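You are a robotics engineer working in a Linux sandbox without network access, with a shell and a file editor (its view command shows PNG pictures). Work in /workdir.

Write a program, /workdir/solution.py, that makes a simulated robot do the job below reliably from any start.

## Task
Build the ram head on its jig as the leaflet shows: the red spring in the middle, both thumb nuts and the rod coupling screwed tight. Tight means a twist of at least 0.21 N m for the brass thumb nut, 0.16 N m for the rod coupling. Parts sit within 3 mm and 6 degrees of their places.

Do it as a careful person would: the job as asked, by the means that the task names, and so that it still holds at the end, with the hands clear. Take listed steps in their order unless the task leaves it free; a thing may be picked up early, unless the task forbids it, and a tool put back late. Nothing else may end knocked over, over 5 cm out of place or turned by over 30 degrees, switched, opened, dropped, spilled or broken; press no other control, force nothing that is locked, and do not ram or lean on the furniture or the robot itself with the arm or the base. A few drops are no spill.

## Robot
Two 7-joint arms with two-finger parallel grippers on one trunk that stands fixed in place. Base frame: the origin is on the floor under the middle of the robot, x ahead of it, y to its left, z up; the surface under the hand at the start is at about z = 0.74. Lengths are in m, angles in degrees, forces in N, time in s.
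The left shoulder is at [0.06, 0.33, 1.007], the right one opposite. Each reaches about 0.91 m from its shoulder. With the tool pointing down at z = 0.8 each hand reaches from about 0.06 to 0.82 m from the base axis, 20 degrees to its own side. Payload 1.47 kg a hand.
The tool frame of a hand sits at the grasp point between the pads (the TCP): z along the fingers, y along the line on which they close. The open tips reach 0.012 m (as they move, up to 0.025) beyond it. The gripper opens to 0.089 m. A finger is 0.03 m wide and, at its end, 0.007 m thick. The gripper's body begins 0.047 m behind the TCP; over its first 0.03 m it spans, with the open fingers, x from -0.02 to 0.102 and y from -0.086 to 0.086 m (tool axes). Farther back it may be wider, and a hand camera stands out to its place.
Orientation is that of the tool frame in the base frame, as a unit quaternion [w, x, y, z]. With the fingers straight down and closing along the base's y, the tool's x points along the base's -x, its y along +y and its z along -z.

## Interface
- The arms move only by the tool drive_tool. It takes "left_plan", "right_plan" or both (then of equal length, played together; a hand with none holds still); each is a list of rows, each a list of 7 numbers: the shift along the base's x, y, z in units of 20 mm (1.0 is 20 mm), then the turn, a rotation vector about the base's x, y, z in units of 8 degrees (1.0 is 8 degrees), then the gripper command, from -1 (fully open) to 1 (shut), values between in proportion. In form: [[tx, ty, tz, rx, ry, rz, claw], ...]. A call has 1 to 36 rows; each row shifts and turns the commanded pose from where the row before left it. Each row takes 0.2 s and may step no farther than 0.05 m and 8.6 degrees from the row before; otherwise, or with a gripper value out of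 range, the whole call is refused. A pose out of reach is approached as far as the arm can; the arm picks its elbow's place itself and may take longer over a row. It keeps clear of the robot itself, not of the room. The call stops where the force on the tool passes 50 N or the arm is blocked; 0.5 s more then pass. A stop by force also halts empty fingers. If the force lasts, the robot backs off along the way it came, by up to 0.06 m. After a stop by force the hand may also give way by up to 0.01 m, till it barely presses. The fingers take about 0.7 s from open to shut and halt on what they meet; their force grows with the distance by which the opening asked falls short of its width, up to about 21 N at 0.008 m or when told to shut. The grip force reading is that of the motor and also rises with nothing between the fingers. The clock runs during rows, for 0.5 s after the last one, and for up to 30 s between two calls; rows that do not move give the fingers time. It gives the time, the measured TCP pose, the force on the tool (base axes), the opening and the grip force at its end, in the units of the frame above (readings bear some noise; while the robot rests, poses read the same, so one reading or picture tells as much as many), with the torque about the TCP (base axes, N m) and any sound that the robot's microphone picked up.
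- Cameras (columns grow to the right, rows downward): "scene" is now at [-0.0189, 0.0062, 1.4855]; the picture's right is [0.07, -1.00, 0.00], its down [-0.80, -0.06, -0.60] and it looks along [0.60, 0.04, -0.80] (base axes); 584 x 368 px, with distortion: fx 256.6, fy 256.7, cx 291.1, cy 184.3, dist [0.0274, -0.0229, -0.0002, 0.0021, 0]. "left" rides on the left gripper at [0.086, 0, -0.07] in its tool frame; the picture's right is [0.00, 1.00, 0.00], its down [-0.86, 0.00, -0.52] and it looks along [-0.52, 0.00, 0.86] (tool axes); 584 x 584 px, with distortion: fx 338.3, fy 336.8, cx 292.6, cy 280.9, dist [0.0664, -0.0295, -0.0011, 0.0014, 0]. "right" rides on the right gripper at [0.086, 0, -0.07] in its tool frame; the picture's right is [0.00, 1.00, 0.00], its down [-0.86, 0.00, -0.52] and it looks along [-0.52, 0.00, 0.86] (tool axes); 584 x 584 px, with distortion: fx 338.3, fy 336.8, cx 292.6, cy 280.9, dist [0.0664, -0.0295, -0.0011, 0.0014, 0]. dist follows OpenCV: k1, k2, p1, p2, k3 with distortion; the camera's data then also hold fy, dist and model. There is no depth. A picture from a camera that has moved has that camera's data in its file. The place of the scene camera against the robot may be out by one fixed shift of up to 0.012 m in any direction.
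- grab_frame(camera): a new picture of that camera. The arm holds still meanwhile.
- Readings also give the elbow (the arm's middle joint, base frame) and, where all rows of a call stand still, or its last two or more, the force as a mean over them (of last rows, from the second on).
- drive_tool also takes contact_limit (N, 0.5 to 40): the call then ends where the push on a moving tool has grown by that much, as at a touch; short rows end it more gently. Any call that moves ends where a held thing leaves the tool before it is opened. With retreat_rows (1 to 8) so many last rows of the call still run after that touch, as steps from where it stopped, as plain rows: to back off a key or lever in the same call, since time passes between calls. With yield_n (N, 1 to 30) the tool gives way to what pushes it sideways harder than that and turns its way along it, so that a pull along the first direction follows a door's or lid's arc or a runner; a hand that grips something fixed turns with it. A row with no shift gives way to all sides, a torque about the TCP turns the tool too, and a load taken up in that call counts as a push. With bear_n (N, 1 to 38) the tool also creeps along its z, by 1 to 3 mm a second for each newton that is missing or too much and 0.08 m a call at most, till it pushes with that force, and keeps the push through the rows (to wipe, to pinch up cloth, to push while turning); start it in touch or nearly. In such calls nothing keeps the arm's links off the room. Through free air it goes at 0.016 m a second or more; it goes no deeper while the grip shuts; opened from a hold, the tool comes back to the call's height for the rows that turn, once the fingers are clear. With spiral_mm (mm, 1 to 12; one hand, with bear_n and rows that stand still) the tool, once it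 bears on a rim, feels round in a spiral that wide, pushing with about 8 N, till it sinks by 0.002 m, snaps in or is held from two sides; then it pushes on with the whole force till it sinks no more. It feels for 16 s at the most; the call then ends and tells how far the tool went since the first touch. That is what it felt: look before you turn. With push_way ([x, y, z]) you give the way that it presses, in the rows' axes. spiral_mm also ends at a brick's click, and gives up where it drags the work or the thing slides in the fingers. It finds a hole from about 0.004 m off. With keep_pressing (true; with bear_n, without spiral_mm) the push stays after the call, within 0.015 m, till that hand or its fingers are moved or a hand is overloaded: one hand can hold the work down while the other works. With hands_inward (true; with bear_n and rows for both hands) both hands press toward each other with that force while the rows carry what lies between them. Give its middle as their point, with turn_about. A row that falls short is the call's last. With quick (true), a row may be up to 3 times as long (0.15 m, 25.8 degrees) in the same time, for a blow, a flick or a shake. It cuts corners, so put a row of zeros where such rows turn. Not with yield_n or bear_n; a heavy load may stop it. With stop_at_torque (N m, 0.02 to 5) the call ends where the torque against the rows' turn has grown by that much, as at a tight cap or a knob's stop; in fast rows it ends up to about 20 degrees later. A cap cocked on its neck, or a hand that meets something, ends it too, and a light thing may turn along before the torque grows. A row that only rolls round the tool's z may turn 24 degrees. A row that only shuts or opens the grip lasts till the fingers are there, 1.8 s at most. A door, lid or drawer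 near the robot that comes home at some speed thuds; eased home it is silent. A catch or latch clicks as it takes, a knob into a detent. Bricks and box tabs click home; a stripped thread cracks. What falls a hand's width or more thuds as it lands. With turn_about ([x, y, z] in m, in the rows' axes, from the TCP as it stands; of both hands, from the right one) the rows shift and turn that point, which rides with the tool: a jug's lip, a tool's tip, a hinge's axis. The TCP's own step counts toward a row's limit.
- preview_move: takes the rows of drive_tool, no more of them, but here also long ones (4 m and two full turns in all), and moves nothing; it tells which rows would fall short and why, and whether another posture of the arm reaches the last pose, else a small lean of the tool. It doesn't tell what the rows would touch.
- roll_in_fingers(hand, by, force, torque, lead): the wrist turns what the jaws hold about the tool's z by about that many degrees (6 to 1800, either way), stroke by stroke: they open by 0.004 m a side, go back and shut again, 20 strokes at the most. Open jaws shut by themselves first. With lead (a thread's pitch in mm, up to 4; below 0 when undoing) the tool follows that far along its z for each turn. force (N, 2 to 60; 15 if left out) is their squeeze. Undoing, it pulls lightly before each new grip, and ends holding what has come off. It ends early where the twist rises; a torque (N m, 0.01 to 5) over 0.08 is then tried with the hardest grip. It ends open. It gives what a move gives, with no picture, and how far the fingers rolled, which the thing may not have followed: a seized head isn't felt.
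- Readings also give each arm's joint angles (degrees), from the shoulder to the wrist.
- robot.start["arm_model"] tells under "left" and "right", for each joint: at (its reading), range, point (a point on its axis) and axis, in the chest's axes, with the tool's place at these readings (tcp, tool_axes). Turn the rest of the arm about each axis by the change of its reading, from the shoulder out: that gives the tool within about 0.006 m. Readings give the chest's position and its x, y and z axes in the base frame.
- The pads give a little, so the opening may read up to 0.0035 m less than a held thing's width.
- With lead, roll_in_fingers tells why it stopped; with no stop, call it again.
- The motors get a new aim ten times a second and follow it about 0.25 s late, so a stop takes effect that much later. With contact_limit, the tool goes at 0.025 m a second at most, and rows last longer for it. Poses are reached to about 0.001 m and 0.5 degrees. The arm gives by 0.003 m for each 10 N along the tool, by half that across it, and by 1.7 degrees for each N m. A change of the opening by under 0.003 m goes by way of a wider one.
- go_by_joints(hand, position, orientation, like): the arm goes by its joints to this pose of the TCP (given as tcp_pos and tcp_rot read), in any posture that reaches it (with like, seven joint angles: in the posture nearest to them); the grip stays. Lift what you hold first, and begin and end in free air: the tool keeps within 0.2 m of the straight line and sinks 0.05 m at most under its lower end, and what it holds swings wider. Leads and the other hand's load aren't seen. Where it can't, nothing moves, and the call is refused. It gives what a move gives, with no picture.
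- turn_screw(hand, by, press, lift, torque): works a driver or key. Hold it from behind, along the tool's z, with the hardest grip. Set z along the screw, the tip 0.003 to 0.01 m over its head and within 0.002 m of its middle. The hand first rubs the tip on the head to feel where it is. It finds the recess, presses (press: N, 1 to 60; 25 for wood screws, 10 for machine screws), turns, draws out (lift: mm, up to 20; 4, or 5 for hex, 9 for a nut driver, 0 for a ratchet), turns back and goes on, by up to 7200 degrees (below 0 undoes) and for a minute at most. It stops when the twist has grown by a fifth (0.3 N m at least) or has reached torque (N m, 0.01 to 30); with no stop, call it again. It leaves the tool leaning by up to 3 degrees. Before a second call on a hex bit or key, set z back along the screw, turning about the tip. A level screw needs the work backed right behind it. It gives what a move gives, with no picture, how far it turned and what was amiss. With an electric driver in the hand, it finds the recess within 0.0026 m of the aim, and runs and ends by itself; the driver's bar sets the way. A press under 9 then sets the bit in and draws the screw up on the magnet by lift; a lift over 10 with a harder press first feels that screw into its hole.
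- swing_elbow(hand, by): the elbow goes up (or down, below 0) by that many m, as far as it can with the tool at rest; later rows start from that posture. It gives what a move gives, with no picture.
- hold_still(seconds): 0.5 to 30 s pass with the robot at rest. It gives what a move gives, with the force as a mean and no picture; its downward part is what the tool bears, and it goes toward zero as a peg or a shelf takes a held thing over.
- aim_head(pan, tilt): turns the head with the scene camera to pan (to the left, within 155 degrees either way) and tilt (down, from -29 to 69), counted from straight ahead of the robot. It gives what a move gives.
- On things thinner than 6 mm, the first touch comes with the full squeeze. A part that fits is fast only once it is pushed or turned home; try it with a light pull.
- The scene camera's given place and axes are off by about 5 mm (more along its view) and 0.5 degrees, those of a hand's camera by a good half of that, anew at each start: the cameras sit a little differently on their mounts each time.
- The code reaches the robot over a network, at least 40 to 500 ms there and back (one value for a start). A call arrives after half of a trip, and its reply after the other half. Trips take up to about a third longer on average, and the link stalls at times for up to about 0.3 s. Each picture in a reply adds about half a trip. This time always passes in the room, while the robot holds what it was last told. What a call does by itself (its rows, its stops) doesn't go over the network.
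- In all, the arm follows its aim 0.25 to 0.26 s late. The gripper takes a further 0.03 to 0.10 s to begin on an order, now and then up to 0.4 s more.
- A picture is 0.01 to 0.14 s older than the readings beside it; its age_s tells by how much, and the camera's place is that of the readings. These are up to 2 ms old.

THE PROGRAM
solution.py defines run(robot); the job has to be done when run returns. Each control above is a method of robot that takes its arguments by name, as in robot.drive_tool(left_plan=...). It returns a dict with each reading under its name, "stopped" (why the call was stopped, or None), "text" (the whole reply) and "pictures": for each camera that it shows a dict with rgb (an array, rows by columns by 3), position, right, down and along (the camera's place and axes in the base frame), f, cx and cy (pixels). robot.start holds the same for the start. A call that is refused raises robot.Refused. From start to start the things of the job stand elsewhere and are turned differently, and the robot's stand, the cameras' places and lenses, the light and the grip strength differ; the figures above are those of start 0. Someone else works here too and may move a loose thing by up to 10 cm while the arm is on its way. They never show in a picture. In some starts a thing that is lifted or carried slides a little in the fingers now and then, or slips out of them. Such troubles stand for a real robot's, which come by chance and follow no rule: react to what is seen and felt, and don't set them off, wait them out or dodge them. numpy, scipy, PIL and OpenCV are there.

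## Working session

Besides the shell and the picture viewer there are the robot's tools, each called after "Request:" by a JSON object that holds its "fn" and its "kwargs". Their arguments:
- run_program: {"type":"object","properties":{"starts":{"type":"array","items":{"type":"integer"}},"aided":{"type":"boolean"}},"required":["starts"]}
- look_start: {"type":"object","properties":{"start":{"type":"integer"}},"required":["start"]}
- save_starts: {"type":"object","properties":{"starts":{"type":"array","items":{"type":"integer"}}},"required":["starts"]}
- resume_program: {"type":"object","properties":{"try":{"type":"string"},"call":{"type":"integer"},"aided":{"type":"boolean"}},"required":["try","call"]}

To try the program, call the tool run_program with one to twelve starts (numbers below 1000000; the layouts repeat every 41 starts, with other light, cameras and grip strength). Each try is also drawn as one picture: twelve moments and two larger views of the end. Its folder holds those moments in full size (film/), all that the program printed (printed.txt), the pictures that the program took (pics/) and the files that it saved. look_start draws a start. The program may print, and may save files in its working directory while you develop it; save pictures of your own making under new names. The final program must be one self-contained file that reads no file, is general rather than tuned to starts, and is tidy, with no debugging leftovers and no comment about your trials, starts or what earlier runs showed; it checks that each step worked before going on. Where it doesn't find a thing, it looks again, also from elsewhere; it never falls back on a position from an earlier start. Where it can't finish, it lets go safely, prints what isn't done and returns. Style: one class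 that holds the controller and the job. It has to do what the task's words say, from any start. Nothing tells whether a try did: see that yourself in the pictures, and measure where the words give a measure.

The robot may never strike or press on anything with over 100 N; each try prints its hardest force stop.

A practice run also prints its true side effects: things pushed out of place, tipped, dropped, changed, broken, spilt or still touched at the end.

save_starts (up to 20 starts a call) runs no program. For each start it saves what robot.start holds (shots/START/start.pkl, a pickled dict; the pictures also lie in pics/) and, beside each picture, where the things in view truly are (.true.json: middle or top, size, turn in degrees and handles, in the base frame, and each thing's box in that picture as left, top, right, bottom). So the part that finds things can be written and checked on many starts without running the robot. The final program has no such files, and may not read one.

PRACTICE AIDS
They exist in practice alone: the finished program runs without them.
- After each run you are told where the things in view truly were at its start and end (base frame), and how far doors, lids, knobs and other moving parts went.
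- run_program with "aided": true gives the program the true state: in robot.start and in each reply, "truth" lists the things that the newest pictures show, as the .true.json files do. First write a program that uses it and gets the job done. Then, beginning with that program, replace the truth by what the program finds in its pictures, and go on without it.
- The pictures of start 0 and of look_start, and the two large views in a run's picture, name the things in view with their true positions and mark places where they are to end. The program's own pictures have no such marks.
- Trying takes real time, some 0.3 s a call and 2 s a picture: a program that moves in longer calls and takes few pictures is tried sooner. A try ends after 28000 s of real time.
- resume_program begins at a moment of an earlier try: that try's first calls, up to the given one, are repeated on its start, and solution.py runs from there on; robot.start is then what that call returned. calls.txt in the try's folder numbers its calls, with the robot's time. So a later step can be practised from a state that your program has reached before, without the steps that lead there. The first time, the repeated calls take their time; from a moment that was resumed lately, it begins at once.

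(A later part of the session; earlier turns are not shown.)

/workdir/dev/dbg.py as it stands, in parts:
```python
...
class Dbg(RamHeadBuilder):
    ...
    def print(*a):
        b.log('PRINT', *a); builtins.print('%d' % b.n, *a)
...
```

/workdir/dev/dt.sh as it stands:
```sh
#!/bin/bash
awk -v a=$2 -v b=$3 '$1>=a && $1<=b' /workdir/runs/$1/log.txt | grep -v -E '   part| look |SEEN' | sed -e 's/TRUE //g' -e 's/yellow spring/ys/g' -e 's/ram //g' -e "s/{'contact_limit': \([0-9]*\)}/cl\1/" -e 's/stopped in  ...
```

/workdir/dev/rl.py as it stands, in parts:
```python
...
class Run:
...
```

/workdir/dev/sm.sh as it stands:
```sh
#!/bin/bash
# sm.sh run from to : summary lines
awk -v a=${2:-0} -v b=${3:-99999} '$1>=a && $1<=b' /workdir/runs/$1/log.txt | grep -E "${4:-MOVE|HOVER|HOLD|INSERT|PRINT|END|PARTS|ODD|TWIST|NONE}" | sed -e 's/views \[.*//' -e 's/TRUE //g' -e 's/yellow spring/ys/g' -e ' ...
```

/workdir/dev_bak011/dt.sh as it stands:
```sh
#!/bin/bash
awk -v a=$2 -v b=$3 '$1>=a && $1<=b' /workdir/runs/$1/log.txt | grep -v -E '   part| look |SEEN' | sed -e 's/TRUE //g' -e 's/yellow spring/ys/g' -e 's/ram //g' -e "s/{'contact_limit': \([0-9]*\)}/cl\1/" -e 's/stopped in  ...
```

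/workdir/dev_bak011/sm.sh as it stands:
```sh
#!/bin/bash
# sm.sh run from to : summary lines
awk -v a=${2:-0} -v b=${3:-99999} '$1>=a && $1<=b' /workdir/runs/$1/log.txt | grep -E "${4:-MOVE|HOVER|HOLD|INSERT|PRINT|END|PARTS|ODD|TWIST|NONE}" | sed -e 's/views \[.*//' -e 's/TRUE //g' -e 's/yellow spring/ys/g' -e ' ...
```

```bash
cd /workdir/dev; sh sm.sh 014_start7 60 520 'MOVE|HOVER|HOLD|INSERT|PRINT|END|PARTS|ODD|TWIST|SEEN|FORCED|cands' | head -90; cat rl.py
```

```text
 64 106.2 cands 0.3 took [('back ', 0.69, 0)] left [('back ', 0.1, 0, [0.974, -0.311, 0.761]), ('back ', 0.1, 0, [0.982, -0.026, 0.761]), ('back ', 0.09, 0, [0.988, -0.048, 0.761])]
 64 106.2 cands 0.36 took [('punch', 0.54, 0), ('coupl', 0.52, 0), ('punch', 0.5, 0)] left [('coupl', 0.47, 90, [0.79, -0.401, 0.756]), ('coupl', 0.47, 90, [0.79, -0.401, 0.756]), ('coupl', 
 64 106.2 PARTS 129s jig [ 0.7098 -0.0794 0.7408] yaw 0.05 missing {} 
 64 106.2 MOVE punch #0 right SEAT cost 0.4 from [0.458 0.135 0.798] yaw 0 tilt 3 to [ 0.71 -0.08 0.82] yaw -120 tilt 3 across 0 depth 12.0 (3s, real 328)
 67 140.1 HOVER punch score 0.56 col 1.00 shift [-0.1 0.5 0. ] punch err [0.1 1.1 0.5] tilt 0
 74 152.4 HOLD punch score 0.35/0.36 d [ 0.2 -0. 0.7] a 1.0 prior punch err [-0.1 0.1 0.5] tilt 0
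 78 159.9 INSERT punch True calls 4 rest [-0.3 -0.5 -1.9]
 82 164.0 SEEN punch score 0.57 col 1.00 d [-0.1 0.3 -0.6] punch err [-0.2 -0.4 0.5] tilt 0
 82 164.0 MOVE punch #1 right SEAT cost 1.0 from [0.58 0.016 0.801] yaw -110 tilt 12 to [ 0.748 -0.081 0.823] yaw -150 tilt 12 across 0 depth 8.5 (12s, real 391)
 85 179.3 HOVER punch score 0.67 col 1.00 shift [-0.1 1.3 0. ] punch err [0.2 1.1 0.5] tilt 0
 92 190.0 HOLD punch score 0.25/0.26 d [ 0.2 -0. -0.2] a 2.2 prior punch err [1.3 0.3 0.3] tilt 1
 96 197.3 INSERT punch True calls 4 rest [ 0.4 -0.2 -0.6]
 100 201.8 SEEN punch score 0.70 col 1.00 d [ 0. 0.6 -1.5] punch err [ 0.3 -0.3 0.5] tilt 0
 100 201.8 MOVE punch #2 left SEAT cost 2.2 from [0.776 0.318 0.804] yaw 180 tilt 20 to [ 0.726 -0.038 0.826] yaw 130 tilt 20 across 0 depth 5.0 (29s, real 456)
 105 241.1 HOVER punch score 0.61 col 1.00 shift [0.1 0. 0. ] punch err [-0.5 0.6 0.5] tilt 0
 109 248.0 FORCED DROP punch part 0.00 foot [0.7821 0.3173 0.816 ]
 111 250.6 PRINT Setback: the part slipped out of the fingers
 113 251.8 SEEN punch score 0.00 col 0.00 d [0. 0. 0.] NONE punch err [-0.2 -0.4 0.5] tilt 0
 113 251.8 SEEN punch score 0.00 col 0.00 d [0. 0. 0.] NONE punch err [ 0.3 -0.3 0.5] tilt 0
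 116 256.4 SEEN punch score 0.69 col 1.00 d [-0.6 -0.1 -0.6] punch err [-0.2 -0.4 0.5] tilt 0
 116 256.4 SEEN punch score 0.67 col 1.00 d [-0.2 0. -1. ] punch err [ 0.3 -0.3 0.5] tilt 0
 153 305.9 cands 0.3 took [('back ', 0.72, 0)] left [('back ', 0.08, 0, [0.644, 0.144, 0.761])]
 153 305.9 cands 0.36 took [('coupl', 0.59, 107)] left [('coupl', 0.58, 0, [0.788, -0.399, 0.758]), ('coupl', 0.58, 109, [0.789, -0.4, 0.757]), ('coupl', 0.57, 108, [0.788, -0.401, 0.756]), 
 155 337.4 SEEN punch score 0.00 col 0.00 d [0. 0. 0.] NONE punch err [-20.4 35.6 0.5] tilt 0
 155 337.4 SEEN punch score 0.00 col 0.00 d [0. 0. 0.] NONE punch err [-20.9 35.5 0.5] tilt 0
 155 337.4 SEEN punch score 0.00 col 0.00 d [0. 0. 0.] NONE punch err [-41.7 -0.4 0.5] tilt 0
 155 337.4 SEEN punch score 0.00 col 0.00 d [0. 0. 0.] NONE punch err [-20.9 -36.3 0.5] tilt 0
 155 337.4 SEEN punch score 0.00 col 0.00 d [0. 0. 0.] NONE punch err [-20.4 -36.3 0.5] tilt 0
 158 342.1 SEEN punch score 0.02 col 1.00 d [ 0. -0.5 -3.2] NONE punch err [-20.4 35.6 0.5] tilt 0
 158 342.1 SEEN punch score 0.15 col 0.94 d [-0.3 0.3 1.7] NONE punch err [-20.9 35.5 0.5] tilt 0
 158 342.1 SEEN punch score 0.11 col 0.94 d [ 1.2 0. -4. ] NONE punch err [-41.7 -0.4 0.5] tilt 0
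 158 342.1 SEEN punch score 0.01 col 1.00 d [-0. 0. 0.2] NONE punch err [-20.9 -36.3 0.5] tilt 0
 158 342.1 SEEN punch score 0.09 col 1.00 d [-0.1 -0.2 -0.9] NONE punch err [-20.4 -36.3 0.5] tilt 0
 161 346.9 SEEN punch score 0.09 col 1.00 d [-0.2 -0.2 -1. ] NONE punch err [-20.4 35.6 0.5] tilt 0
 161 346.9 SEEN punch score 0.10 col 1.00 d [-0. 0.1 0.3] NONE punch err [-20.9 35.5 0.5] tilt 0
 161 346.9 SEEN punch score 0.22 col 1.00 d [0.1 1.3 0.1] NONE punch err [-41.7 -0.4 0.5] tilt 0
 161 346.9 SEEN punch score 0.12 col 1.00 d [1.2 0. 1. ] NONE punch err [-20.9 -36.3 0.5] tilt 0
 161 346.9 SEEN punch score 0.13 col 1.00 d [-0.2 0. -0.7] NONE punch err [-20.4 -36.3 0.5] tilt 0
 164 352.5 SEEN punch score 0.07 col 0.94 d [-0.5 -0. -2.6] NONE punch err [-20.4 35.6 0.5] tilt 0
 164 352.5 SEEN punch score 0.12 col 1.00 d [-0.1 -0.1 -0.4] NONE punch err [-20.9 35.5 0.5] tilt 0
 164 352.5 SEEN punch score 0.09 col 1.00 d [-0.2 0.1 -0.6] NONE punch err [-41.7 -0.4 0.5] tilt 0
 164 352.5 SEEN punch score 0.06 col 1.00 d [-1.2 0.6 -4. ] NONE punch err [-20.9 -36.3 0.5] tilt 0
 164 352.5 SEEN punch score 0.04 col 1.00 d [-0.3 0.4 -3.4] NONE punch err [-20.4 -36.3 0.5] tilt 0
 176 372.7 cands 0.33 took [('punch', 0.36, 86)] left [('punch', 0.47, 76, [0.778, 0.241, 0.755]), ('punch', 0.33, 86, [0.682, 0.246, 0.783]), ('punch', 0.3, 86, [0.599, 0.245, 0.783]), ('pu
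 176 372.7 ODDpunch [0.778, 0.241, 0.755] tilt 74
 176 372.7 PARTS 235s jig [ 0.7098 -0.0794 0.7408] yaw 0.05 missing {} 
 176 372.7 ODD coupling [ 0.7838 -0.3848 0.7609] lean 107 score 0.59
 176 372.7 ODD punch [0.6829 0.2156 0.7805] lean 86 score 0.36
 176 372.7 MOVE punch #2 right SEAT cost 2.6 from [0.424 0.18 0.803] yaw -10 tilt 30 to [ 0.731 -0.054 0.825] yaw -90 tilt 30 across 0 depth 3.5 (31s, real 832)
 179 407.6 HOVER punch score 0.69 col 1.00 shift [-0.4 1.1 0. ] punch err [-0. 1.4 0.5] tilt 0
 186 420.1 HOLD punch score 0.45/0.45 d [-0.4 -0. 0.8] a 0.4 prior punch err [ 0.3 0.4 -0.1] tilt 1
 190 427.3 INSERT punch True calls 4 rest [ 0.5 -0.3 -0.9]
 194 431.8 SEEN punch score 0.71 col 1.00 d [ 0.1 0.4 -1. ] punch err [ 0.6 -0.4 0.5] tilt 0
 194 431.8 MOVE punch #3 right SEAT cost 0.3 from [ 0.61 -0.189 0.798] yaw -100 tilt 2 to [ 0.689 -0.044 0.82 ] yaw -150 tilt 2 across 0 depth 12.0 (1s, real 888)
 198 437.6 HOVER punch score 0.63 col 1.00 shift [0.3 0.3 0. ] punch err [0.2 1. 0.5] tilt 0
 205 448.5 HOLD punch score 0.21/0.20 d [0.1 0. 0.1] a 2.4 prior punch err [0.8 0.4 1. ] tilt 1
 209 455.9 INSERT punch True calls 4 rest [ 0.3 -0.3 -1.5]
 213 460.1 SEEN punch score 0.62 col 1.00 d [ 0.3 -0.3 -0.6] punch err [0.1 0.5 0.5] tilt 0
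 213 460.1 MOVE punch #4 right SEAT cost 0.1 from [ 0.609 -0.064 0.798] yaw -180 tilt 0 to [ 0.668 -0.079 0.82 ] yaw -200 tilt 0 across 0 depth 12.0 (0s, real 920)
 216 463.6 HOVER punch score 0.53 col 1.00 shift [0. 0.4 0. ] punch err [0.2 0.5 0.5] tilt 0
 223 473.6 HOLD punch score 0.25/0.22 d [ 0.4 -0. -0.6] a 1.7 prior punch err [0.6 0. 0.7] tilt 0
 227 481.1 INSERT punch True calls 4 rest [ 0.2 0.2 -3. ]
 231 485.3 SEEN punch score 0.66 col 1.00 d [-0.1 0.1 0. ] punch err [0.3 0.6 0.5] tilt 0
 231 485.3 MOVE punch #5 left SEAT cost 2.1 from [0.724 0.312 0.802] yaw 180 tilt 20 to [ 0.684 -0.112 0.824] yaw 150 tilt 20 across 0 depth 6.5 (4s, real 952)
 235 498.5 HOVER punch score 0.61 col 1.00 shift [-0.1 -0.1 0. ] punch err [ 0.3 -0.4 0.5] tilt 0
 242 510.9 HOLD punch score 0.51/0.51 d [-0.7 -0. 1.1] a 0.2 prior punch err [ 0. -0.6 0. ] tilt 1
 246 518.2 INSERT punch True calls 4 rest [ 0.2 0. -3.1]
 250 522.5 SEEN punch score 0.74 col 1.00 d [ 0.4 0.1 -1. ] punch err [-0.9 -0.3 0.5] tilt 0
 250 522.5 MOVE punch #6 left stop 86>0 w22 p14 cost 4.1 from [0.683 0.27 0.804] yaw 90 tilt 50 to [ 0.447 -0.015 0.796] yaw 50 tilt -36 across -9 depth 4.0 (1s, real 990)
 254 529.4 HOVER punch score 0.42 col 1.00 shift [-3.1 1.2 0. ] punch err [-98.3 5.4 27.8] tilt 74
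 258 537.0 PRINT Setback: the fingers did not shut on the punch
 260 538.2 SEEN punch score 0.00 col 0.00 d [0. 0. 0.] NONE punch err [-0.2 -0.4 0.5] tilt 0
 260 538.2 SEEN punch score 0.00 col 0.00 d [0. 0. 0.] NONE punch err [ 0.3 -0.3 0.5] tilt 0
 260 538.2 SEEN punch score 0.00 col 0.00 d [0. 0. 0.] NONE punch err [ 0.6 -0.4 0.5] tilt 0
 260 538.2 SEEN punch score 0.00 col 0.00 d [0. 0. 0.] NONE punch err [0.1 0.5 0.5] tilt 0
 260 538.2 SEEN punch score 0.00 col 0.00 d [0. 0. 0.] NONE punch err [0.3 0.6 0.5] tilt 0
 260 538.2 SEEN punch score 0.00 col 0.00 d [0. 0. 0.] NONE punch err [-0.9 -0.3 0.5] tilt 0
 264 545.7 SEEN punch score 0.66 col 1.00 d [-0.6 -0.1 -0.8] punch err [-0.2 -0.4 0.5] tilt 0
 264 545.7 SEEN punch score 0.68 col 1.00 d [-0.2 0.1 -1.2] punch err [ 0.3 -0.3 0.5] tilt 0
 264 545.7 SEEN punch score 0.72 col 1.00 d [-0.7 -0.2 -1. ] punch err [ 0.6 -0.4 0.5] tilt 0
 264 545.7 SEEN punch score 0.56 col 1.00 d [-0.1 -0.4 1.2] punch err [0.1 0.5 0.5] tilt 0
 264 545.7 SEEN punch score 0.51 col 1.00 d [-0.3 -0.1 0.5] punch err [0.3 0.6 0.5] tilt 0
 264 545.7 SEEN punch score 0.51 col 1.00 d [ 0.3 0.1 -0.8] punch err [-0.9 -0.3 0.5] tilt 0
 301 594.2 cands 0.3 took [('back ', 0.69, 0)] left [('back ', 0.08, 0, [0.643, 0.207, 0.761])]
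 301 594.2 cands 0.36 took [('coupl', 0.55, 0)] left [('coupl', 0.43, 90, [0.79, -0.402, 0.756]), ('coupl', 0.42, 90, [0.791, -0.402, 0.756]), ('coupl', 0.42, 90, [0.79, -0.402, 0.756]), ('c
 303 625.7 SEEN punch score 0.00 col 0.00 d [0. 0. 0.] NONE punch err [40.6 -0.3 0.5] tilt 0
 308 640.2 SEEN punch score 0.10 col 1.00 d [-0. -0.2 -0.8] NONE punch err [40.6 -0.3 0.5] tilt 0
 311 645.1 SEEN punch score 0.12 col 1.00 d [-0.3 0. -1. ] NONE punch err [40.6 -0.3 0.5] tilt 0
 314 649.9 SEEN punch score 0.04 col 1.00 d [-0.3 0.5 -3.7] NONE punch err [40.6 -0.3 0.5] tilt 0
 326 669.9 cands 0.33 took [('punch', 0.43, 99)] left [('punch', 0.39, 86, [0.668, 0.088, 0.783]), ('punch', 0.38, 86, [0.668, 0.253, 0.783]), ('punch', 0.37, 86, [0.668, 0.254, 0.783]), ('p
"""load a dbg run"""
import sys, glob, json, pickle, re, time
sys.path.insert(0,'/workdir/dev')
import subprocess
src=''.join(open('/workdir/dev/%s.py'%p).read() for p in ('p0_head','p1_motion','p2_vision','p3_plan','p4_job'))
exec(compile(src,'/workdir/dev/clean.py','exec'))
from util import montage
np.set_printoptions(suppress=True, precision=4, linewidth=250)
def pickles(path):
    out=[]
    with open(path,'rb') as f:
        while True:
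            try: out.append(pickle.load(f))
            except EOFError: return out
class Run:
    def __init__(s,name):
        s.d='/workdir/runs/%s/'%name
        s.log=open(s.d+'log.txt').read().splitlines()
        looks=[l.split() for l in s.log if ' look ' in l[:22]]
        pics=[p for p in sorted(glob.glob(s.d+'pics/*.png'),key=lambda p:int(p.split('/')[-1].split('_')[0])) if not p.split('/')[-1].startswith('000_')]
        s.looks={int(l[0]):(l[3],float(l[5]),p) for l,p in zip(looks,pics)}
        s.states=pickles(s.d+'states.pkl'); 
        try: s.notes=pickles(s.d+'notes.pkl')
        except FileNotFoundError: s.notes=[]
    def builder(s,n):
        st=[x for k,x in s.states if k<=n]
        st=st[-1] if st else s.states[0][1]
        b=RamHeadBuilder.__new__(RamHeadBuilder); b.ghosts=[]; b.__dict__.update(pickle.loads(pickle.dumps(st)))
        maps=sorted(glob.glob(s.d+'map_*.npz')); m=[p for p in maps if int(p[-8:-4])<=n] or maps[:1]
        z=np.load(m[-1]); b.relief,b.on_mat=z['relief'],z['on_mat']
        return b
    def view(s,b,n):
        hand,gap,p=s.looks[n]
        pic=json.load(open(p[:-4]+'.json')); pic['rgb']=cv2.imread(p)[:,:,::-1]
        v=b.make_view(hand,pic,gap); v.n=n
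        return v
def overlay(t,v,kind,pose,half=45,k=4,draw=True,floor=0.0,at=None):
    c=t.project(v,carry(pose if at is None else at,[SHAPES[kind].height*0.7*UP]))[0]
    M=np.float32([[k,0,-k*(c[0]-half)],[0,k,-k*(c[1]-half)]])
    im=cv2.warpAffine(v.rgb,M,(int(2*half*k),int(2*half*k)),flags=cv2.INTER_CUBIC)
    if draw:
        for p in t.project(v,carry(pose,t.outline(kind,pose,v,floor).points)): cv2.circle(im,tuple(np.rint(M@[*p,1]).astype(int)),1,(255,0,255),-1)
    return im
```

```bash
cd /workdir/dev; cat util.py; cat > c1.py <<'E'
from rl import *
name=sys.argv[1]; ns=[int(a) for a in sys.argv[2:]]
r=Run(name)
ks=[k for k in r.looks if ns[0]<=k<=ns[1]]
print(ks)
ims=[cv2.imread(r.looks[k][2]) for k in ks]
while len(ims)%3: ims.append(0*ims[0])
im=np.vstack([np.hstack(ims[i:i+3]) for i in range(0,len(ims),3)])
cv2.imwrite('/tmp/m.png',im)
E
python3 c1.py 014_start3 160 175
```

```text
import numpy as np, cv2, pickle, glob, os
from scipy.spatial.transform import Rotation as Rot
def load(run):
    out=[]
    for f in sorted(glob.glob('/workdir/runs/%s*/pic_*.pkl'%run)):
        d=pickle.load(open(f,'rb')); d['name']=os.path.basename(f)[4:-4]; out.append(d)
    return out
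def montage(ims, cols, path, scale=1.0, labels=None):
    ims=[cv2.resize(np.ascontiguousarray(i),None,fx=scale,fy=scale,interpolation=cv2.INTER_AREA if scale<1 else cv2.INTER_CUBIC) for i in ims]
    h=max(i.shape[0] for i in ims); w=max(i.shape[1] for i in ims)
    rows=(len(ims)+cols-1)//cols
    M=np.zeros((rows*h,cols*w,3),np.uint8)
    for k,i in enumerate(ims):
        if i.ndim==2: i=cv2.cvtColor(i,cv2.COLOR_GRAY2RGB)
        i=i.copy()
        cv2.putText(i,str(labels[k] if labels is not None else k),(3,16),0,0.55,(255,255,0),2)
        M[k//cols*h:k//cols*h+i.shape[0],k%cols*w:k%cols*w+i.shape[1]]=i
    cv2.imwrite(path,M[:,:,::-1])
[160, 163, 166, 169, 172, 175]
```

View /tmp/m.png

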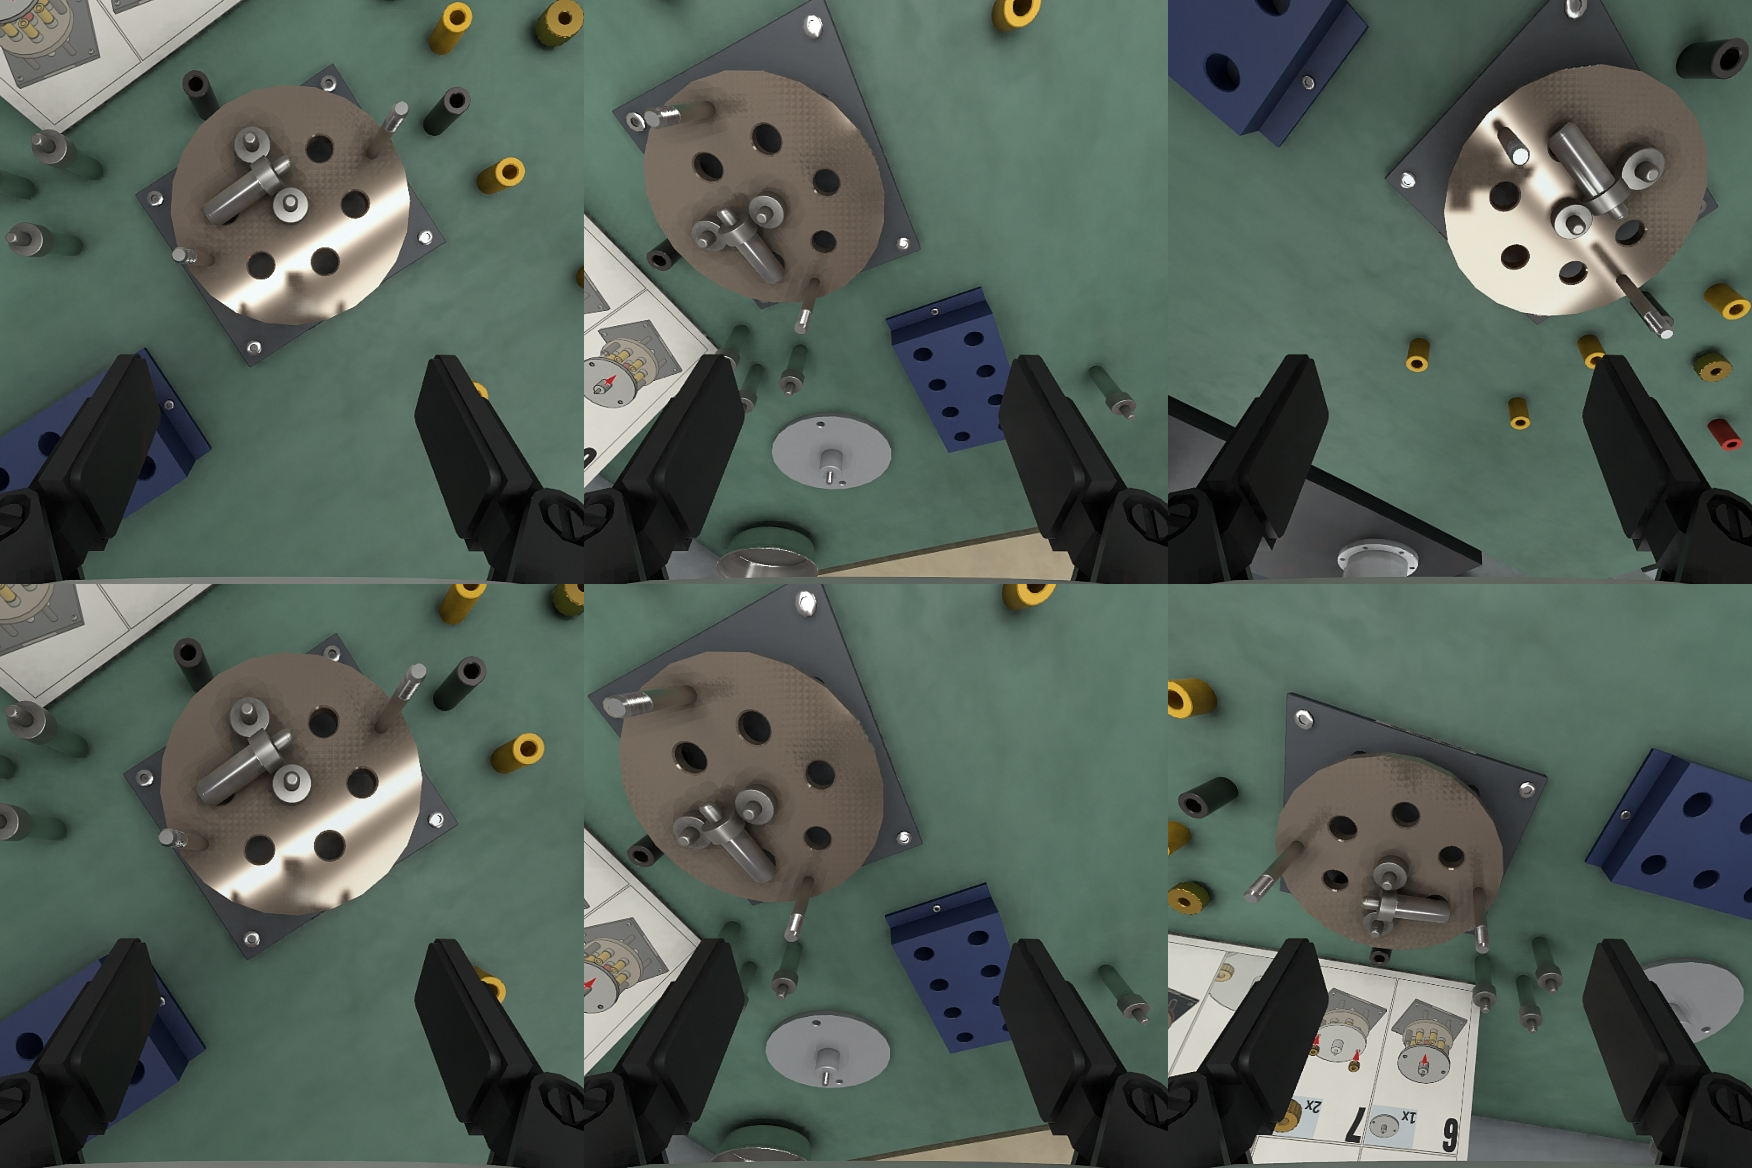

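```bash
cd /workdir/dev; sh sm.sh 014_start7 320 1300 'MOVE|HOVER|HOLD|INSERT|PRINT|END|PARTS|ODD|TWIST|FORCED|cands 0.3[36]' | cut -c1-170 | head -100; ls ../runs/014_start7/pics | head -8; ls ../runs/014_start7
```

```text
 326 669.9 cands 0.33 took [('punch', 0.43, 99)] left [('punch', 0.39, 86, [0.668, 0.088, 0.783]), ('punch', 0.38, 86, [0.668, 0.253, 0.783]), ('punch', 0.37, 86, [0.668,
 326 669.9 ODDpunch [0.778, 0.241, 0.755] tilt 74
 326 669.9 PARTS 221s jig [ 0.7098 -0.0794 0.7408] yaw 0.05 missing {} 
 326 669.9 ODD punch [0.6787 0.2194 0.7884] lean 99 score 0.43
 326 669.9 MOVE punch #6 left stop 99>86 w22 p14 cost 1.5 from [0.68 0.265 0.801] yaw 89 tilt 5 to [ 0.458 -0.002 0.772] yaw 50 tilt -8 across 0 depth 5.0 (6s, real 1296)
 331 710.6 HOVER punch score 0.34 col 1.00 shift [ 2.4 -11.1 0. ] punch err [-97.8 -3.3 28.8] tilt 74
 331 710.6 MOVE punch #6 left stop 99>86 w22 p14 cost 0.7 from [0.68 0.253 0.801] yaw 92 tilt 5 to [ 0.459 -0.003 0.772] yaw 60 tilt -8 across 0 depth 5.0 (5s, real 1336)
 334 716.8 HOVER punch score 0.29 col 0.88 shift [ 0.8 -8.5 0. ] punch err [-95.5 -11.8 28.8] tilt 74
 334 716.8 PRINT Setback: the punch is not where it was seen
 376 775.6 cands 0.36 took [('coupl', 0.51, 0)] left [('coupl', 0.4, 90, [0.795, -0.403, 0.756]), ('coupl', 0.4, 90, [0.79, -0.399, 0.756]), ('coupl', 0.39, 90, [0.794, -
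 399 842.8 cands 0.33 took [('punch', 0.35, 91)] left [('punch', 0.38, 86, [0.778, 0.242, 0.758]), ('punch', 0.32, 86, [0.778, 0.25, 0.758]), ('punch', 0.29, 86, [0.65, -
 399 842.8 ODDpunch [0.778, 0.241, 0.755] tilt 74
 399 842.8 PARTS 250s jig [ 0.7098 -0.0794 0.7408] yaw 0.05 missing {} 
 399 842.8 ODD punch [0.7776 0.2777 0.7538] lean 91 score 0.35
 399 842.8 MOVE punch #6 left stop 91>86 w60 p14 cost 2.2 from [0.777 0.248 0.769] yaw 181 tilt 5 to [0.467 0.014 0.767] yaw 150 tilt 5 across -0 depth 4.8 (3s, real 1668
 404 887.6 HOVER punch score 0.34 col 1.00 shift [ 2.5 -6.2 0. ] punch err [-2.4 1.1 -1.8] tilt 74
 404 887.6 MOVE punch #6 left stop 91>86 w60 p14 cost 1.7 from [0.774 0.242 0.769] yaw 171 tilt 5 to [0.469 0.013 0.767] yaw 140 tilt 5 across -0 depth 4.8 (3s, real 1706
 407 894.0 HOVER punch score 0.38 col 1.00 shift [ 2.4 -1.2 0. ] punch err [-1.5 0.1 -1.8] tilt 74
 415 907.6 HOLD punch score 0.41/0.43 d [-2.1 0.1 -0.9] a -0.8 prior punch err [-0.4 1. -1.5] tilt 68
 419 915.7 MOVE punch #6 left stop 86>0 w22 p14 cost 4.0 from [ 0.456 -0.005 0.774] yaw 50 tilt -35 to [ 0.436 -0.136 0.793] yaw 40 tilt 51 across 7 depth 3.0 (0s, real 1
 423 921.8 HOVER punch score 0.25 col 1.00 shift [-14.9 14.8 0. ] punch err [ 3.5 -2.1 0.8] tilt 85
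 423 921.8 PRINT Setback: the punch is not where it was seen
 465 982.1 cands 0.36 took [('coupl', 0.64, 0), ('punch', 0.56, 86)] left [('coupl', 0.56, 104, [0.789, -0.401, 0.756]), ('punch', 0.56, 86, [0.454, 0.027, 0.751]), ('pun
 465 982.1 ODDpunch [0.453, 0.026, 0.75] tilt 85
 465 982.1 PARTS 61s jig [ 0.7098 -0.0794 0.7408] yaw 0.05 missing {} 
 465 982.1 ODD punch [0.4739 0.0493 0.7485] lean 86 score 0.56
 465 982.1 MOVE punch #6 left stop 86>0 w22 p14 cost 4.9 from [0.44 0.012 0.774] yaw 48 tilt -35 to [0.471 0.019 0.793] yaw 60 tilt 51 across 7 depth 3.0 (2s, real 1874)
 470 1023.4 HOVER punch score 0.75 col 1.00 shift [-0.1 -0.6 0. ] punch err [0.9 0.6 0.8] tilt 85
 478 1037.3 HOLD punch score 0.60/0.67 d [-3.4 0. 5.2] a 0.5 prior punch err [-0.2 0.5 -0.4] tilt 1
 482 1044.9 MOVE punch #6 right SEAT cost 1.5 from [0.462 0.002 0.802] yaw -140 tilt 7 to [ 0.733 -0.113 0.824] yaw -140 tilt 7 across -5 depth 8.5 (24s, real 1949)
 487 1068.0 HOVER punch score 0.62 col 1.00 shift [-0.4 0.3 0. ] punch err [0.6 1.3 0.5] tilt 0
 494 1079.0 HOLD punch score 0.33/0.33 d [-0.1 0. -0.2] a -0.6 prior punch err [0.4 0.9 0.8] tilt 1
 498 1086.5 INSERT punch True calls 4 rest [ 0.6 0.1 -0.8]
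 502 1090.8 MOVE rs #7 right SEAT cost 0.1 from [ 0.503 -0.281 0.773] yaw -150 tilt 1 to [ 0.71 -0.08 0.835] yaw -140 tilt 1 across 0 depth 5.0 (0s, real 1992)
 506 1097.6 HOVER rs score 0.84 col 1.00 shift [ 0.1 -0.1 0. ] rs err [0.4 0.5 1.3] tilt 0
 510 1104.8 FORCED DROP rs part 0.00 foot [ 0.5032 -0.28 0.8161]
 512 1107.4 PRINT Setback: the part slipped out of the fingers
 555 1165.2 cands 0.36 took [('coupl', 0.54, 0)] left [('coupl', 0.45, 90, [0.79, -0.401, 0.756]), ('coupl', 0.44, 90, [0.79, -0.401, 0.756]), ('coupl', 0.44, 90, [0.79, 
 555 1165.2 PARTS 28s jig [ 0.7098 -0.0794 0.7408] yaw 0.05 missing {} 
 555 1165.2 MOVE rs #7 right SEAT cost 0.6 from [ 0.503 -0.279 0.773] yaw -180 tilt 1 to [ 0.709 -0.079 0.835] yaw -170 tilt 1 across 0 depth 5.0 (1s, real 2102)
 560 1204.6 HOVER rs score 0.82 col 1.00 shift [ 0.2 -0.2 0. ] rs err [0.5 0.7 1.3] tilt 0
 567 1216.3 HOLD rs score 0.45/0.47 d [-0.3 -0. 0.4] a -0.6 prior rs err [0.8 0.1 1.3] tilt 0
 571 1221.9 INSERT rs True calls 4 rest [-0.6 0.5 -0. ]
 575 1225.7 MOVE ys #8 right SEAT cost 0.7 from [ 0.545 -0.153 0.773] yaw -170 tilt 9 to [ 0.748 -0.08 0.835] yaw -170 tilt 9 across 0 depth 5.0 (10s, real 2172)
 579 1241.4 HOVER ys score 0.81 col 1.00 shift [ 0.3 -0.3 0. ] ys err [-0.2 0.8 1.3] tilt 0
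 586 1251.8 HOLD ys score 0.42/0.42 d [-0.4 0. 0.6] a -1.2 prior ys err [0.2 0.3 1.2] tilt 0
 590 1257.5 INSERT ys True calls 4 rest [-0.2 0.2 -0.1]
 594 1261.2 MOVE ys #9 right SEAT cost 2.0 from [ 0.725 -0.462 0.778] yaw -200 tilt 12 to [ 0.727 -0.047 0.84 ] yaw -130 tilt 12 across 0 depth 0.0 (25s, real 2239)
 598 1291.0 HOVER ys score 0.81 col 1.00 shift [ 0.1 -0.5 0. ] ys err [-0. 0.5 1.3] tilt 0
 603 1301.7 FORCED DROP ys part 0.83 foot [ 0.7306 -0.1139 0.8626]
 605 1304.4 PRINT Setback: the part slipped out of the fingers
 654 1377.6 cands 0.36 took [('coupl', 0.5, 0)] left [('coupl', 0.45, 110, [0.788, -0.397, 0.757]), ('coupl', 0.42, 102, [0.788, -0.397, 0.756]), ('coupl', 0.4, 90, [0.78
 677 1445.3 cands 0.33 took [('yello', 0.45, 90)] left [('yello', 0.52, 90, [0.574, -0.286, 0.771]), ('yello', 0.5, 88, [0.856, -0.168, 0.762]), ('yello', 0.47, 90, [0.85
 677 1445.3 ODDys [0.729, -0.112, 0.818] tilt 22
 677 1445.3 PARTS 225s jig [ 0.7098 -0.0794 0.7408] yaw 0.05 missing {'punch': 1} 
 677 1445.3 ODD ys [ 0.7468 -0.1069 0.8018] lean 90 score 0.45
 677 1445.3 MOVE ys #6 right stop 90>15 w20 p14 cost 4.4 from [ 0.727 -0.124 0.824] yaw -139 tilt 45 to [0.469 0.015 0.774] yaw -120 tilt -30 across -6 depth 0.0 (0s, rea
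 682 1488.3 HOVER ys score 0.41 col 1.00 shift [-10.7 7. 0. ] ys err [ -3.2 4.9 -16.2] tilt 22
 682 1488.3 PRINT Setback: no way was found to bring a ys to its seat
 727 1561.5 cands 0.36 took [] left [('sleev', 0.36, 0, [0.665, 0.199, 0.759]), ('sleev', 0.35, 0, [0.665, 0.15, 0.759]), ('sleev', 0.31, 0, [0.665, 0.193, 0.759]), ('pun
 750 1621.6 cands 0.33 took [] left [('yello', 0.54, 90, [0.589, -0.108, 0.776]), ('yello', 0.54, 90, [0.589, -0.109, 0.776]), ('yello', 0.54, 90, [0.589, -0.108, 0.776])
 750 1621.6 ODDys [0.729, -0.112, 0.818] tilt 22
 750 1621.6 PARTS 255s jig [ 0.7098 -0.0794 0.7408] yaw 0.05 missing {'punch': 1, 'ys': 1} 
 750 1621.6 PRINT Setback: no loose punch was found
 792 1715.8 cands 0.36 took [('coupl', 0.5, 0)] left [('coupl', 0.44, 102, [0.79, -0.403, 0.756]), ('coupl', 0.42, 90, [0.789, -0.402, 0.756]), ('coupl', 0.42, 90, [0.789
 815 1783.1 cands 0.33 took [('punch', 0.37, 86)] left [('yello', 0.64, 90, [0.572, -0.292, 0.776]), ('yello', 0.64, 90, [0.572, -0.292, 0.776]), ('yello', 0.64, 90, [0.5
 815 1783.1 ODDys [0.729, -0.112, 0.818] tilt 22
 815 1783.1 PARTS 253s jig [ 0.7098 -0.0794 0.7408] yaw 0.05 missing {'ys': 1} 
 815 1783.1 ODD punch [0.6456 0.2783 0.7805] lean 86 score 0.37
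 815 1783.1 MOVE punch #6 left stop 86>86 w22 p14 cost 0.7 from [0.689 0.274 0.802] yaw 175 tilt 0 to [0.46 0. 0.77] yaw 140 tilt 0 across 0 depth 6.5 (6s, real 3299)
 820 1825.8 HOVER punch score 0.23 col 0.94 shift [-8.1 -6.8 0. ] back plate err [-126.3 98.8 22.8] tilt 0
 820 1825.8 PRINT Setback: the punch is not where it was seen
 862 1884.3 cands 0.36 took [('coupl', 0.62, 0)] left [('coupl', 0.6, 105, [0.79, -0.4, 0.756]), ('coupl', 0.59, 106, [0.79, -0.4, 0.756]), ('coupl', 0.58, 107, [0.789, -
 885 1951.6 cands 0.33 took [('punch', 0.42, 86)] left [('yello', 0.66, 90, [0.572, -0.291, 0.776]), ('yello', 0.65, 90, [0.572, -0.291, 0.776]), ('yello', 0.65, 90, [0.5
 885 1951.6 ODDys [0.729, -0.112, 0.818] tilt 22
 885 1951.6 PARTS 310s jig [ 0.7098 -0.0794 0.7408] yaw 0.05 missing {'ys': 1} 
 885 1951.6 ODD punch [0.6818 0.249 0.7805] lean 86 score 0.42
 885 1951.6 MOVE punch #6 left stop 86>0 w22 p14 cost 4.5 from [0.682 0.198 0.806] yaw 91 tilt -35 to [ 0.427 -0.13 0.793] yaw 70 tilt 51 across 7 depth 3.0 (1s, real 371
 890 1995.1 HOVER punch score 0.09 col 0.00 shift [-7. -9.6 0. ] back plate err [-113.1 43.2 22.8] tilt 0
 890 1995.1 PRINT Setback: the punch is not where it was seen
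 932 2055.8 cands 0.36 took [] left [('sleev', 0.33, 0, [0.666, 0.2, 0.759]), ('sleev', 0.31, 0, [0.665, 0.194, 0.759]), ('punch', 0.19, 0, [0.619, 0.201, 0.771]), ('punc
 955 2121.6 cands 0.33 took [] left [('yello', 0.59, 90, [0.848, -0.163, 0.767]), ('yello', 0.57, 90, [0.849, -0.164, 0.767]), ('yello', 0.56, 90, [0.849, -0.164, 0.767])
 955 2121.6 ODDys [0.729, -0.112, 0.818] tilt 22
 955 2121.6 PARTS 263s jig [ 0.7098 -0.0794 0.7408] yaw 0.05 missing {'punch': 1, 'ys': 1} 
 955 2121.6 PRINT Setback: no loose punch was found
 995 2208.4 cands 0.36 took [('coupl', 0.46, 0)] left [('coupl', 0.44, 101, [0.788, -0.402, 0.756]), ('yello', 0.43, 90, [0.784, -0.399, 0.751]), ('yello', 0.41, 90, [0.7
1018 2276.5 cands 0.33 took [('yello', 0.45, 90)] left [('yello', 0.54, 95, [0.573, -0.292, 0.77]), ('yello', 0.51, 85, [0.573, -0.292, 0.77]), ('yello', 0.45, 90, [0.855
1018 2276.5 ODDys [0.729, -0.112, 0.818] tilt 22
1018 2276.5 PARTS 360s jig [ 0.7098 -0.0794 0.7408] yaw 0.05 missing {'punch': 1} 
1018 2276.5 ODD ys [ 0.7284 -0.1237 0.8018] lean 90 score 0.45
1018 2276.5 MOVE ys #6 right stop 90>90 w20 p14 cost 1.3 from [ 0.733 -0.12 0.823] yaw -142 tilt 5 to [ 0.457 -0.006 0.772] yaw -120 tilt 5 across 5 depth 3.5 (15s, real 
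1023 2320.5 HOVER ys score 0.44 col 0.88 shift [-7.4 0.9 0. ] ys err [ 2. -3.5 -16.2] tilt 22
1023 2320.5 MOVE ys #6 right stop 90>90 w20 p14 cost 2.4 from [ 0.73 -0.117 0.823] yaw -144 tilt 5 to [ 0.459 -0.002 0.772] yaw -120 tilt 5 across 0 depth 3.5 (9s, real 4
1026 2332.2 HOVER ys score 0.41 col 0.88 shift [-0.4 0.5 0. ] ys err [ 1.7 -2.9 -16.2] tilt 22
1034 2346.6 HOLD ys score 0.21/0.44 d [ 1. 0. -12.9] a -7.7 SLID prior ys err [ -0.2 0.8 -12.8] tilt 0 fit ys err [-0.3 0.7 0.1] tilt 0
1034 2346.6 PRINT Setback: the ys has slid too far in the fingers
1034 2346.6 PRINT Setback: there is no place to set the ys down
1034 2346.6 PRINT While withdrawing: there is no place to set the ys down
1037 2354.2 PRINT Not done: punch (not fitted), ys (not fitted), ys (not fitted), ys (not fitted), ys (not fitted), ys (not fitted), sleeve (not fitted), sleeve (not fitt
1037 2354.2 END real 4632
000_left.json
000_left.png
000_right.json
000_right.png
000_scene.json
000_scene.png
005_right.json
005_right.png
calls.txt
film
film.png
log.txt
map_0064.npz
map_0176.npz
map_0326.npz
map_0399.npz
map_0465.npz
map_0555.npz
map_0677.npz
map_0750.npz
map_0815.npz
map_0885.npz
map_0955.npz
map_1018.npz
notes.pkl
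pics
printed.txt
solution.py
states.pkl
```

```bash
cd /workdir/dev; sh sm.sh 014_start8 250 620 'MOVE|HOVER|HOLD|INSERT|PRINT|END|PARTS|ODD|TWIST|FORCED|cands 0.33' | cut -c1-170 | head -60; sh dt.sh 014_start8 484 491 200
```

```text
 250 479.5 HOVER punch score 0.64 col 1.00 shift [ 0.1 -0.3 0. ] punch err [-0.3 -0.3 0.7] tilt 0
 257 489.7 HOLD punch score 0.23/0.21 d [-0.1 -0. 0.4] a 2.6 prior punch err [-0.2 0.6 1.2] tilt 0
 261 496.4 INSERT punch True calls 4 rest [-0.2 0.3 -2.4]
 265 500.9 MOVE punch #6 right SEAT cost 3.2 from [ 0.84 -0.087 0.803] yaw -160 tilt 30 to [ 0.677 -0.119 0.825] yaw -130 tilt 30 across -5 depth 6.5 (2s, real 944)
 269 514.3 HOVER punch score 0.62 col 1.00 shift [0.6 0.2 0. ] punch err [-0. 0.9 0.7] tilt 0
 276 524.4 HOLD punch score 0.39/0.38 d [0.1 0. 0.2] a 0.2 prior punch err [-0.6 0.5 0.8] tilt 2
 280 531.1 INSERT punch True calls 4 rest [-0.1 -0.2 -0.3]
 287 540.3 MOVE rs #7 right SEAT cost 0.0 from [ 0.616 -0.387 0.773] yaw -270 tilt 0 to [ 0.659 -0.08 0.835] yaw -250 tilt 0 across 0 depth 5.0 (0s, real 989)
 290 544.2 HOVER rs score 0.85 col 1.00 shift [ 0.2 -0.4 0. ] rs err [ 0.2 -0.1 1.5] tilt 0
 295 553.4 FORCED DROP rs part 0.90 foot [ 0.6561 -0.1106 0.8656]
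 297 555.8 PRINT Setback: the part slipped out of the fingers
 362 666.5 cands 0.33 took [('red s', 0.89, 90)] left [('red s', 0.88, 90, [0.665, -0.102, 0.802]), ('red s', 0.88, 90, [0.665, -0.102, 0.802]), ('red s', 0.88, 90, [0.66
 362 666.5 ODDrs [0.666, -0.101, 0.803] tilt 87
 362 666.5 PARTS 170s jig [ 0.6594 -0.0796 0.741 ] yaw 0.06 missing {} 
 362 666.5 ODD rs [ 0.6759 -0.095 0.802 ] lean 90 score 0.89
 362 666.5 PRINT Setback: no way was found to bring a rs to its seat
 426 821.5 cands 0.33 took [('red s', 0.9, 96)] left [('red s', 0.89, 96, [0.665, -0.1, 0.804]), ('red s', 0.89, 84, [0.666, -0.1, 0.804]), ('red s', 0.88, 83, [0.666, -0
 426 821.5 ODDrs [0.666, -0.101, 0.803] tilt 87
 426 821.5 PARTS 186s jig [ 0.6594 -0.0796 0.741 ] yaw 0.06 missing {} 
 426 821.5 ODD rs [ 0.6757 -0.0927 0.8058] lean 96 score 0.90
 426 821.5 MOVE rs #7 right stop 96>90 w25 p7 cost 5.9 from [ 0.665 -0.1 0.831] yaw -56 tilt 0 to [0.462 0.002 0.778] yaw -40 tilt 0 across 0 depth -2.0 (24s, real 1551)
 429 854.0 HOVER rs score 1.02 col 1.00 shift [ 0.5 -0.2 0. ] rs err [-0.3 1.4 1.5] tilt 87
 437 864.5 HOLD rs score 0.00/0.00 d [0. 0. 0.] a 0.0 prior rs err [-1.5 0.9 0.7] tilt 93
 441 871.0 MOVE rs #7 left stop 90>15 w20 p14 cost 4.5 from [ 0.452 -0.01 0.774] yaw 50 tilt -35 to [0.47 0.016 0.774] yaw 60 tilt 40 across 3 depth -1.0 (2s, real 1603)
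 446 885.3 HOVER rs score 1.06 col 1.00 shift [ 1.6 -2. 0. ] rs err [-0.6 -0.9 0.8] tilt 90
 454 897.4 HOLD rs score 0.78/0.78 d [0. 0. 1.4] a -0.3 prior rs err [0.9 0.9 0.5] tilt 165
 458 904.2 MOVE rs #7 right SEAT cost 0.5 from [0.46 0. 0.773] yaw -140 tilt 0 to [ 0.659 -0.08 0.835] yaw -170 tilt 0 across 0 depth 5.0 (4s, real 1643)
 464 918.1 HOVER rs score 0.87 col 1.00 shift [2.3 4.5 0. ] rs err [0.3 0.5 1.5] tilt 180
 464 918.1 MOVE rs #7 right SEAT cost 0.0 from [0.462 0.005 0.773] yaw -140 tilt 0 to [ 0.659 -0.08 0.835] yaw -170 tilt 0 across 0 depth 5.0 (0s, real 1657)
 467 920.5 HOVER rs score 0.86 col 1.00 shift [-0.2 -0. 0. ] rs err [0.2 0.5 1.5] tilt 180
 474 930.9 HOLD rs score 0.49/0.51 d [-0.2 -0. 0.3] a 1.6 prior rs err [ 0.8 -0.3 1.5] tilt 180
 478 936.0 INSERT rs True calls 4 rest [0.4 0.4 0. ]
 482 939.4 MOVE ys #8 right SEAT cost 0.0 from [ 0.656 -0.547 0.773] yaw -210 tilt 0 to [ 0.701 -0.08 0.835] yaw -170 tilt 0 across 0 depth 5.0 (1s, real 1684)
 486 948.2 HOVER ys score 0.82 col 1.00 shift [ 0.5 -0.6 0. ] ys err [-0.3 0.9 1.5] tilt 0
 490 954.4 PRINT Setback: the fingers did not shut on the ys
 534 1009.5 ODDrs [0.659, -0.08, 0.814] tilt 180
 534 1009.5 PARTS 37s jig [ 0.6594 -0.0796 0.741 ] yaw 0.06 missing {} 
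 534 1009.5 MOVE ys #8 right SEAT cost 0.6 from [ 0.71 -0.234 0.775] yaw -170 tilt 0 to [ 0.701 -0.08 0.837] yaw -140 tilt 0 across 0 depth 3.5 (14s, real 1819)
 539 1050.3 HOVER ys score 0.83 col 1.00 shift [ 0.4 -0.2 0. ] ys err [0. 1.1 1.5] tilt 0
 543 1056.8 FORCED DROP ys part 0.00 foot [ 0.7091 -0.2341 0.8154]
 545 1059.6 PRINT Setback: the part slipped out of the fingers
 588 1111.5 ODDrs [0.659, -0.08, 0.814] tilt 180
 588 1111.5 PARTS 62s jig [ 0.6594 -0.0796 0.741 ] yaw 0.06 missing {} 
 588 1111.5 MOVE ys #8 right SEAT cost 0.7 from [ 0.423 -0.157 0.775] yaw -160 tilt 0 to [ 0.701 -0.08 0.837] yaw -220 tilt 0 across 0 depth 3.5 (23s, real 2006)
 593 1150.7 HOVER ys score 0.83 col 1.00 shift [ 0.3 -0.2 0. ] ys err [-0.3 0.3 1.5] tilt 0
 600 1162.6 HOLD ys score 0.45/0.49 d [-0.1 0. -0.7] a -1.5 prior ys err [0.2 0.1 0.9] tilt 1
 604 1168.5 INSERT ys True calls 4 rest [ 0.1 0.2 -0.1]
 608 1172.1 MOVE ys #9 right SEAT cost 0.1 from [ 0.599 -0.269 0.775] yaw -240 tilt 0 to [ 0.68 -0.044 0.837] yaw -220 tilt 0 across 0 depth 3.5 (0s, real 2055)
 612 1177.8 HOVER ys score 0.84 col 1.00 shift [ 0.3 -0.5 0. ] ys err [-0.2 -0.1 1.5] tilt 0
 619 1188.1 HOLD ys score 0.50/0.51 d [ 0.4 -0. -0. ] a -1.9 prior ys err [-0. 0.2 0.7] tilt 0
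 484 947.1 . drive right 3 cl8 [ 0.6553 -0.5487 0.8385] [-210.3 0. 0.1] gap 0.0333 F [-0.6 -0.3 -1.1] J [-18 39 -3 82 2 58 9] E [ 0.28 -0.4 1.2 ] 
 486 948.2 HOVER ys score 0.82 col 1.00 shift [ 0.5 -0.6 0. ] ys err [-0.3 0.9 1.5] tilt 0
 487 950.7 . drive right 3 cl6 [ 0.6565 -0.5481 0.7937] [-209.8 -0.2 -0.4] gap 0.0333 F [-1.0 -0.5 -0.3] J [-18 43 -3 84 3 53 8] E [ 0.28 -0.41 1.18] 
 488 952.1 . drive right 2 cl6 [ 0.6568 -0.5473 0.7731] [-210.2 0.1 -0. ] gap 0.0333 F [-1.1 0.0 -0.3] J [-18 45 -3 84 3 51 9] E [ 0.29 -0.41 1.18] 
 489 953.3 . drive right 1 [ 0.6567 -0.5483 0.7731] [-210.2 0.1 -0. ] gap 0.0 F [-1.3 0.3 0.3] J [-18 45 -3 84 3 51 9] E [ 0.29 -0.4 1.18] 
 490 954.4 . drive right 1 [ 0.6567 -0.5483 0.773 ] [-210.2 0.1 -0. ] gap 0.034 F [0.3 -0.1 0.2] J [-18 45 -3 84 3 51 8] E [ 0.29 -0.4 1.18] 
 490 954.4 PRINT Setback: the fingers did not shut on the ys
```

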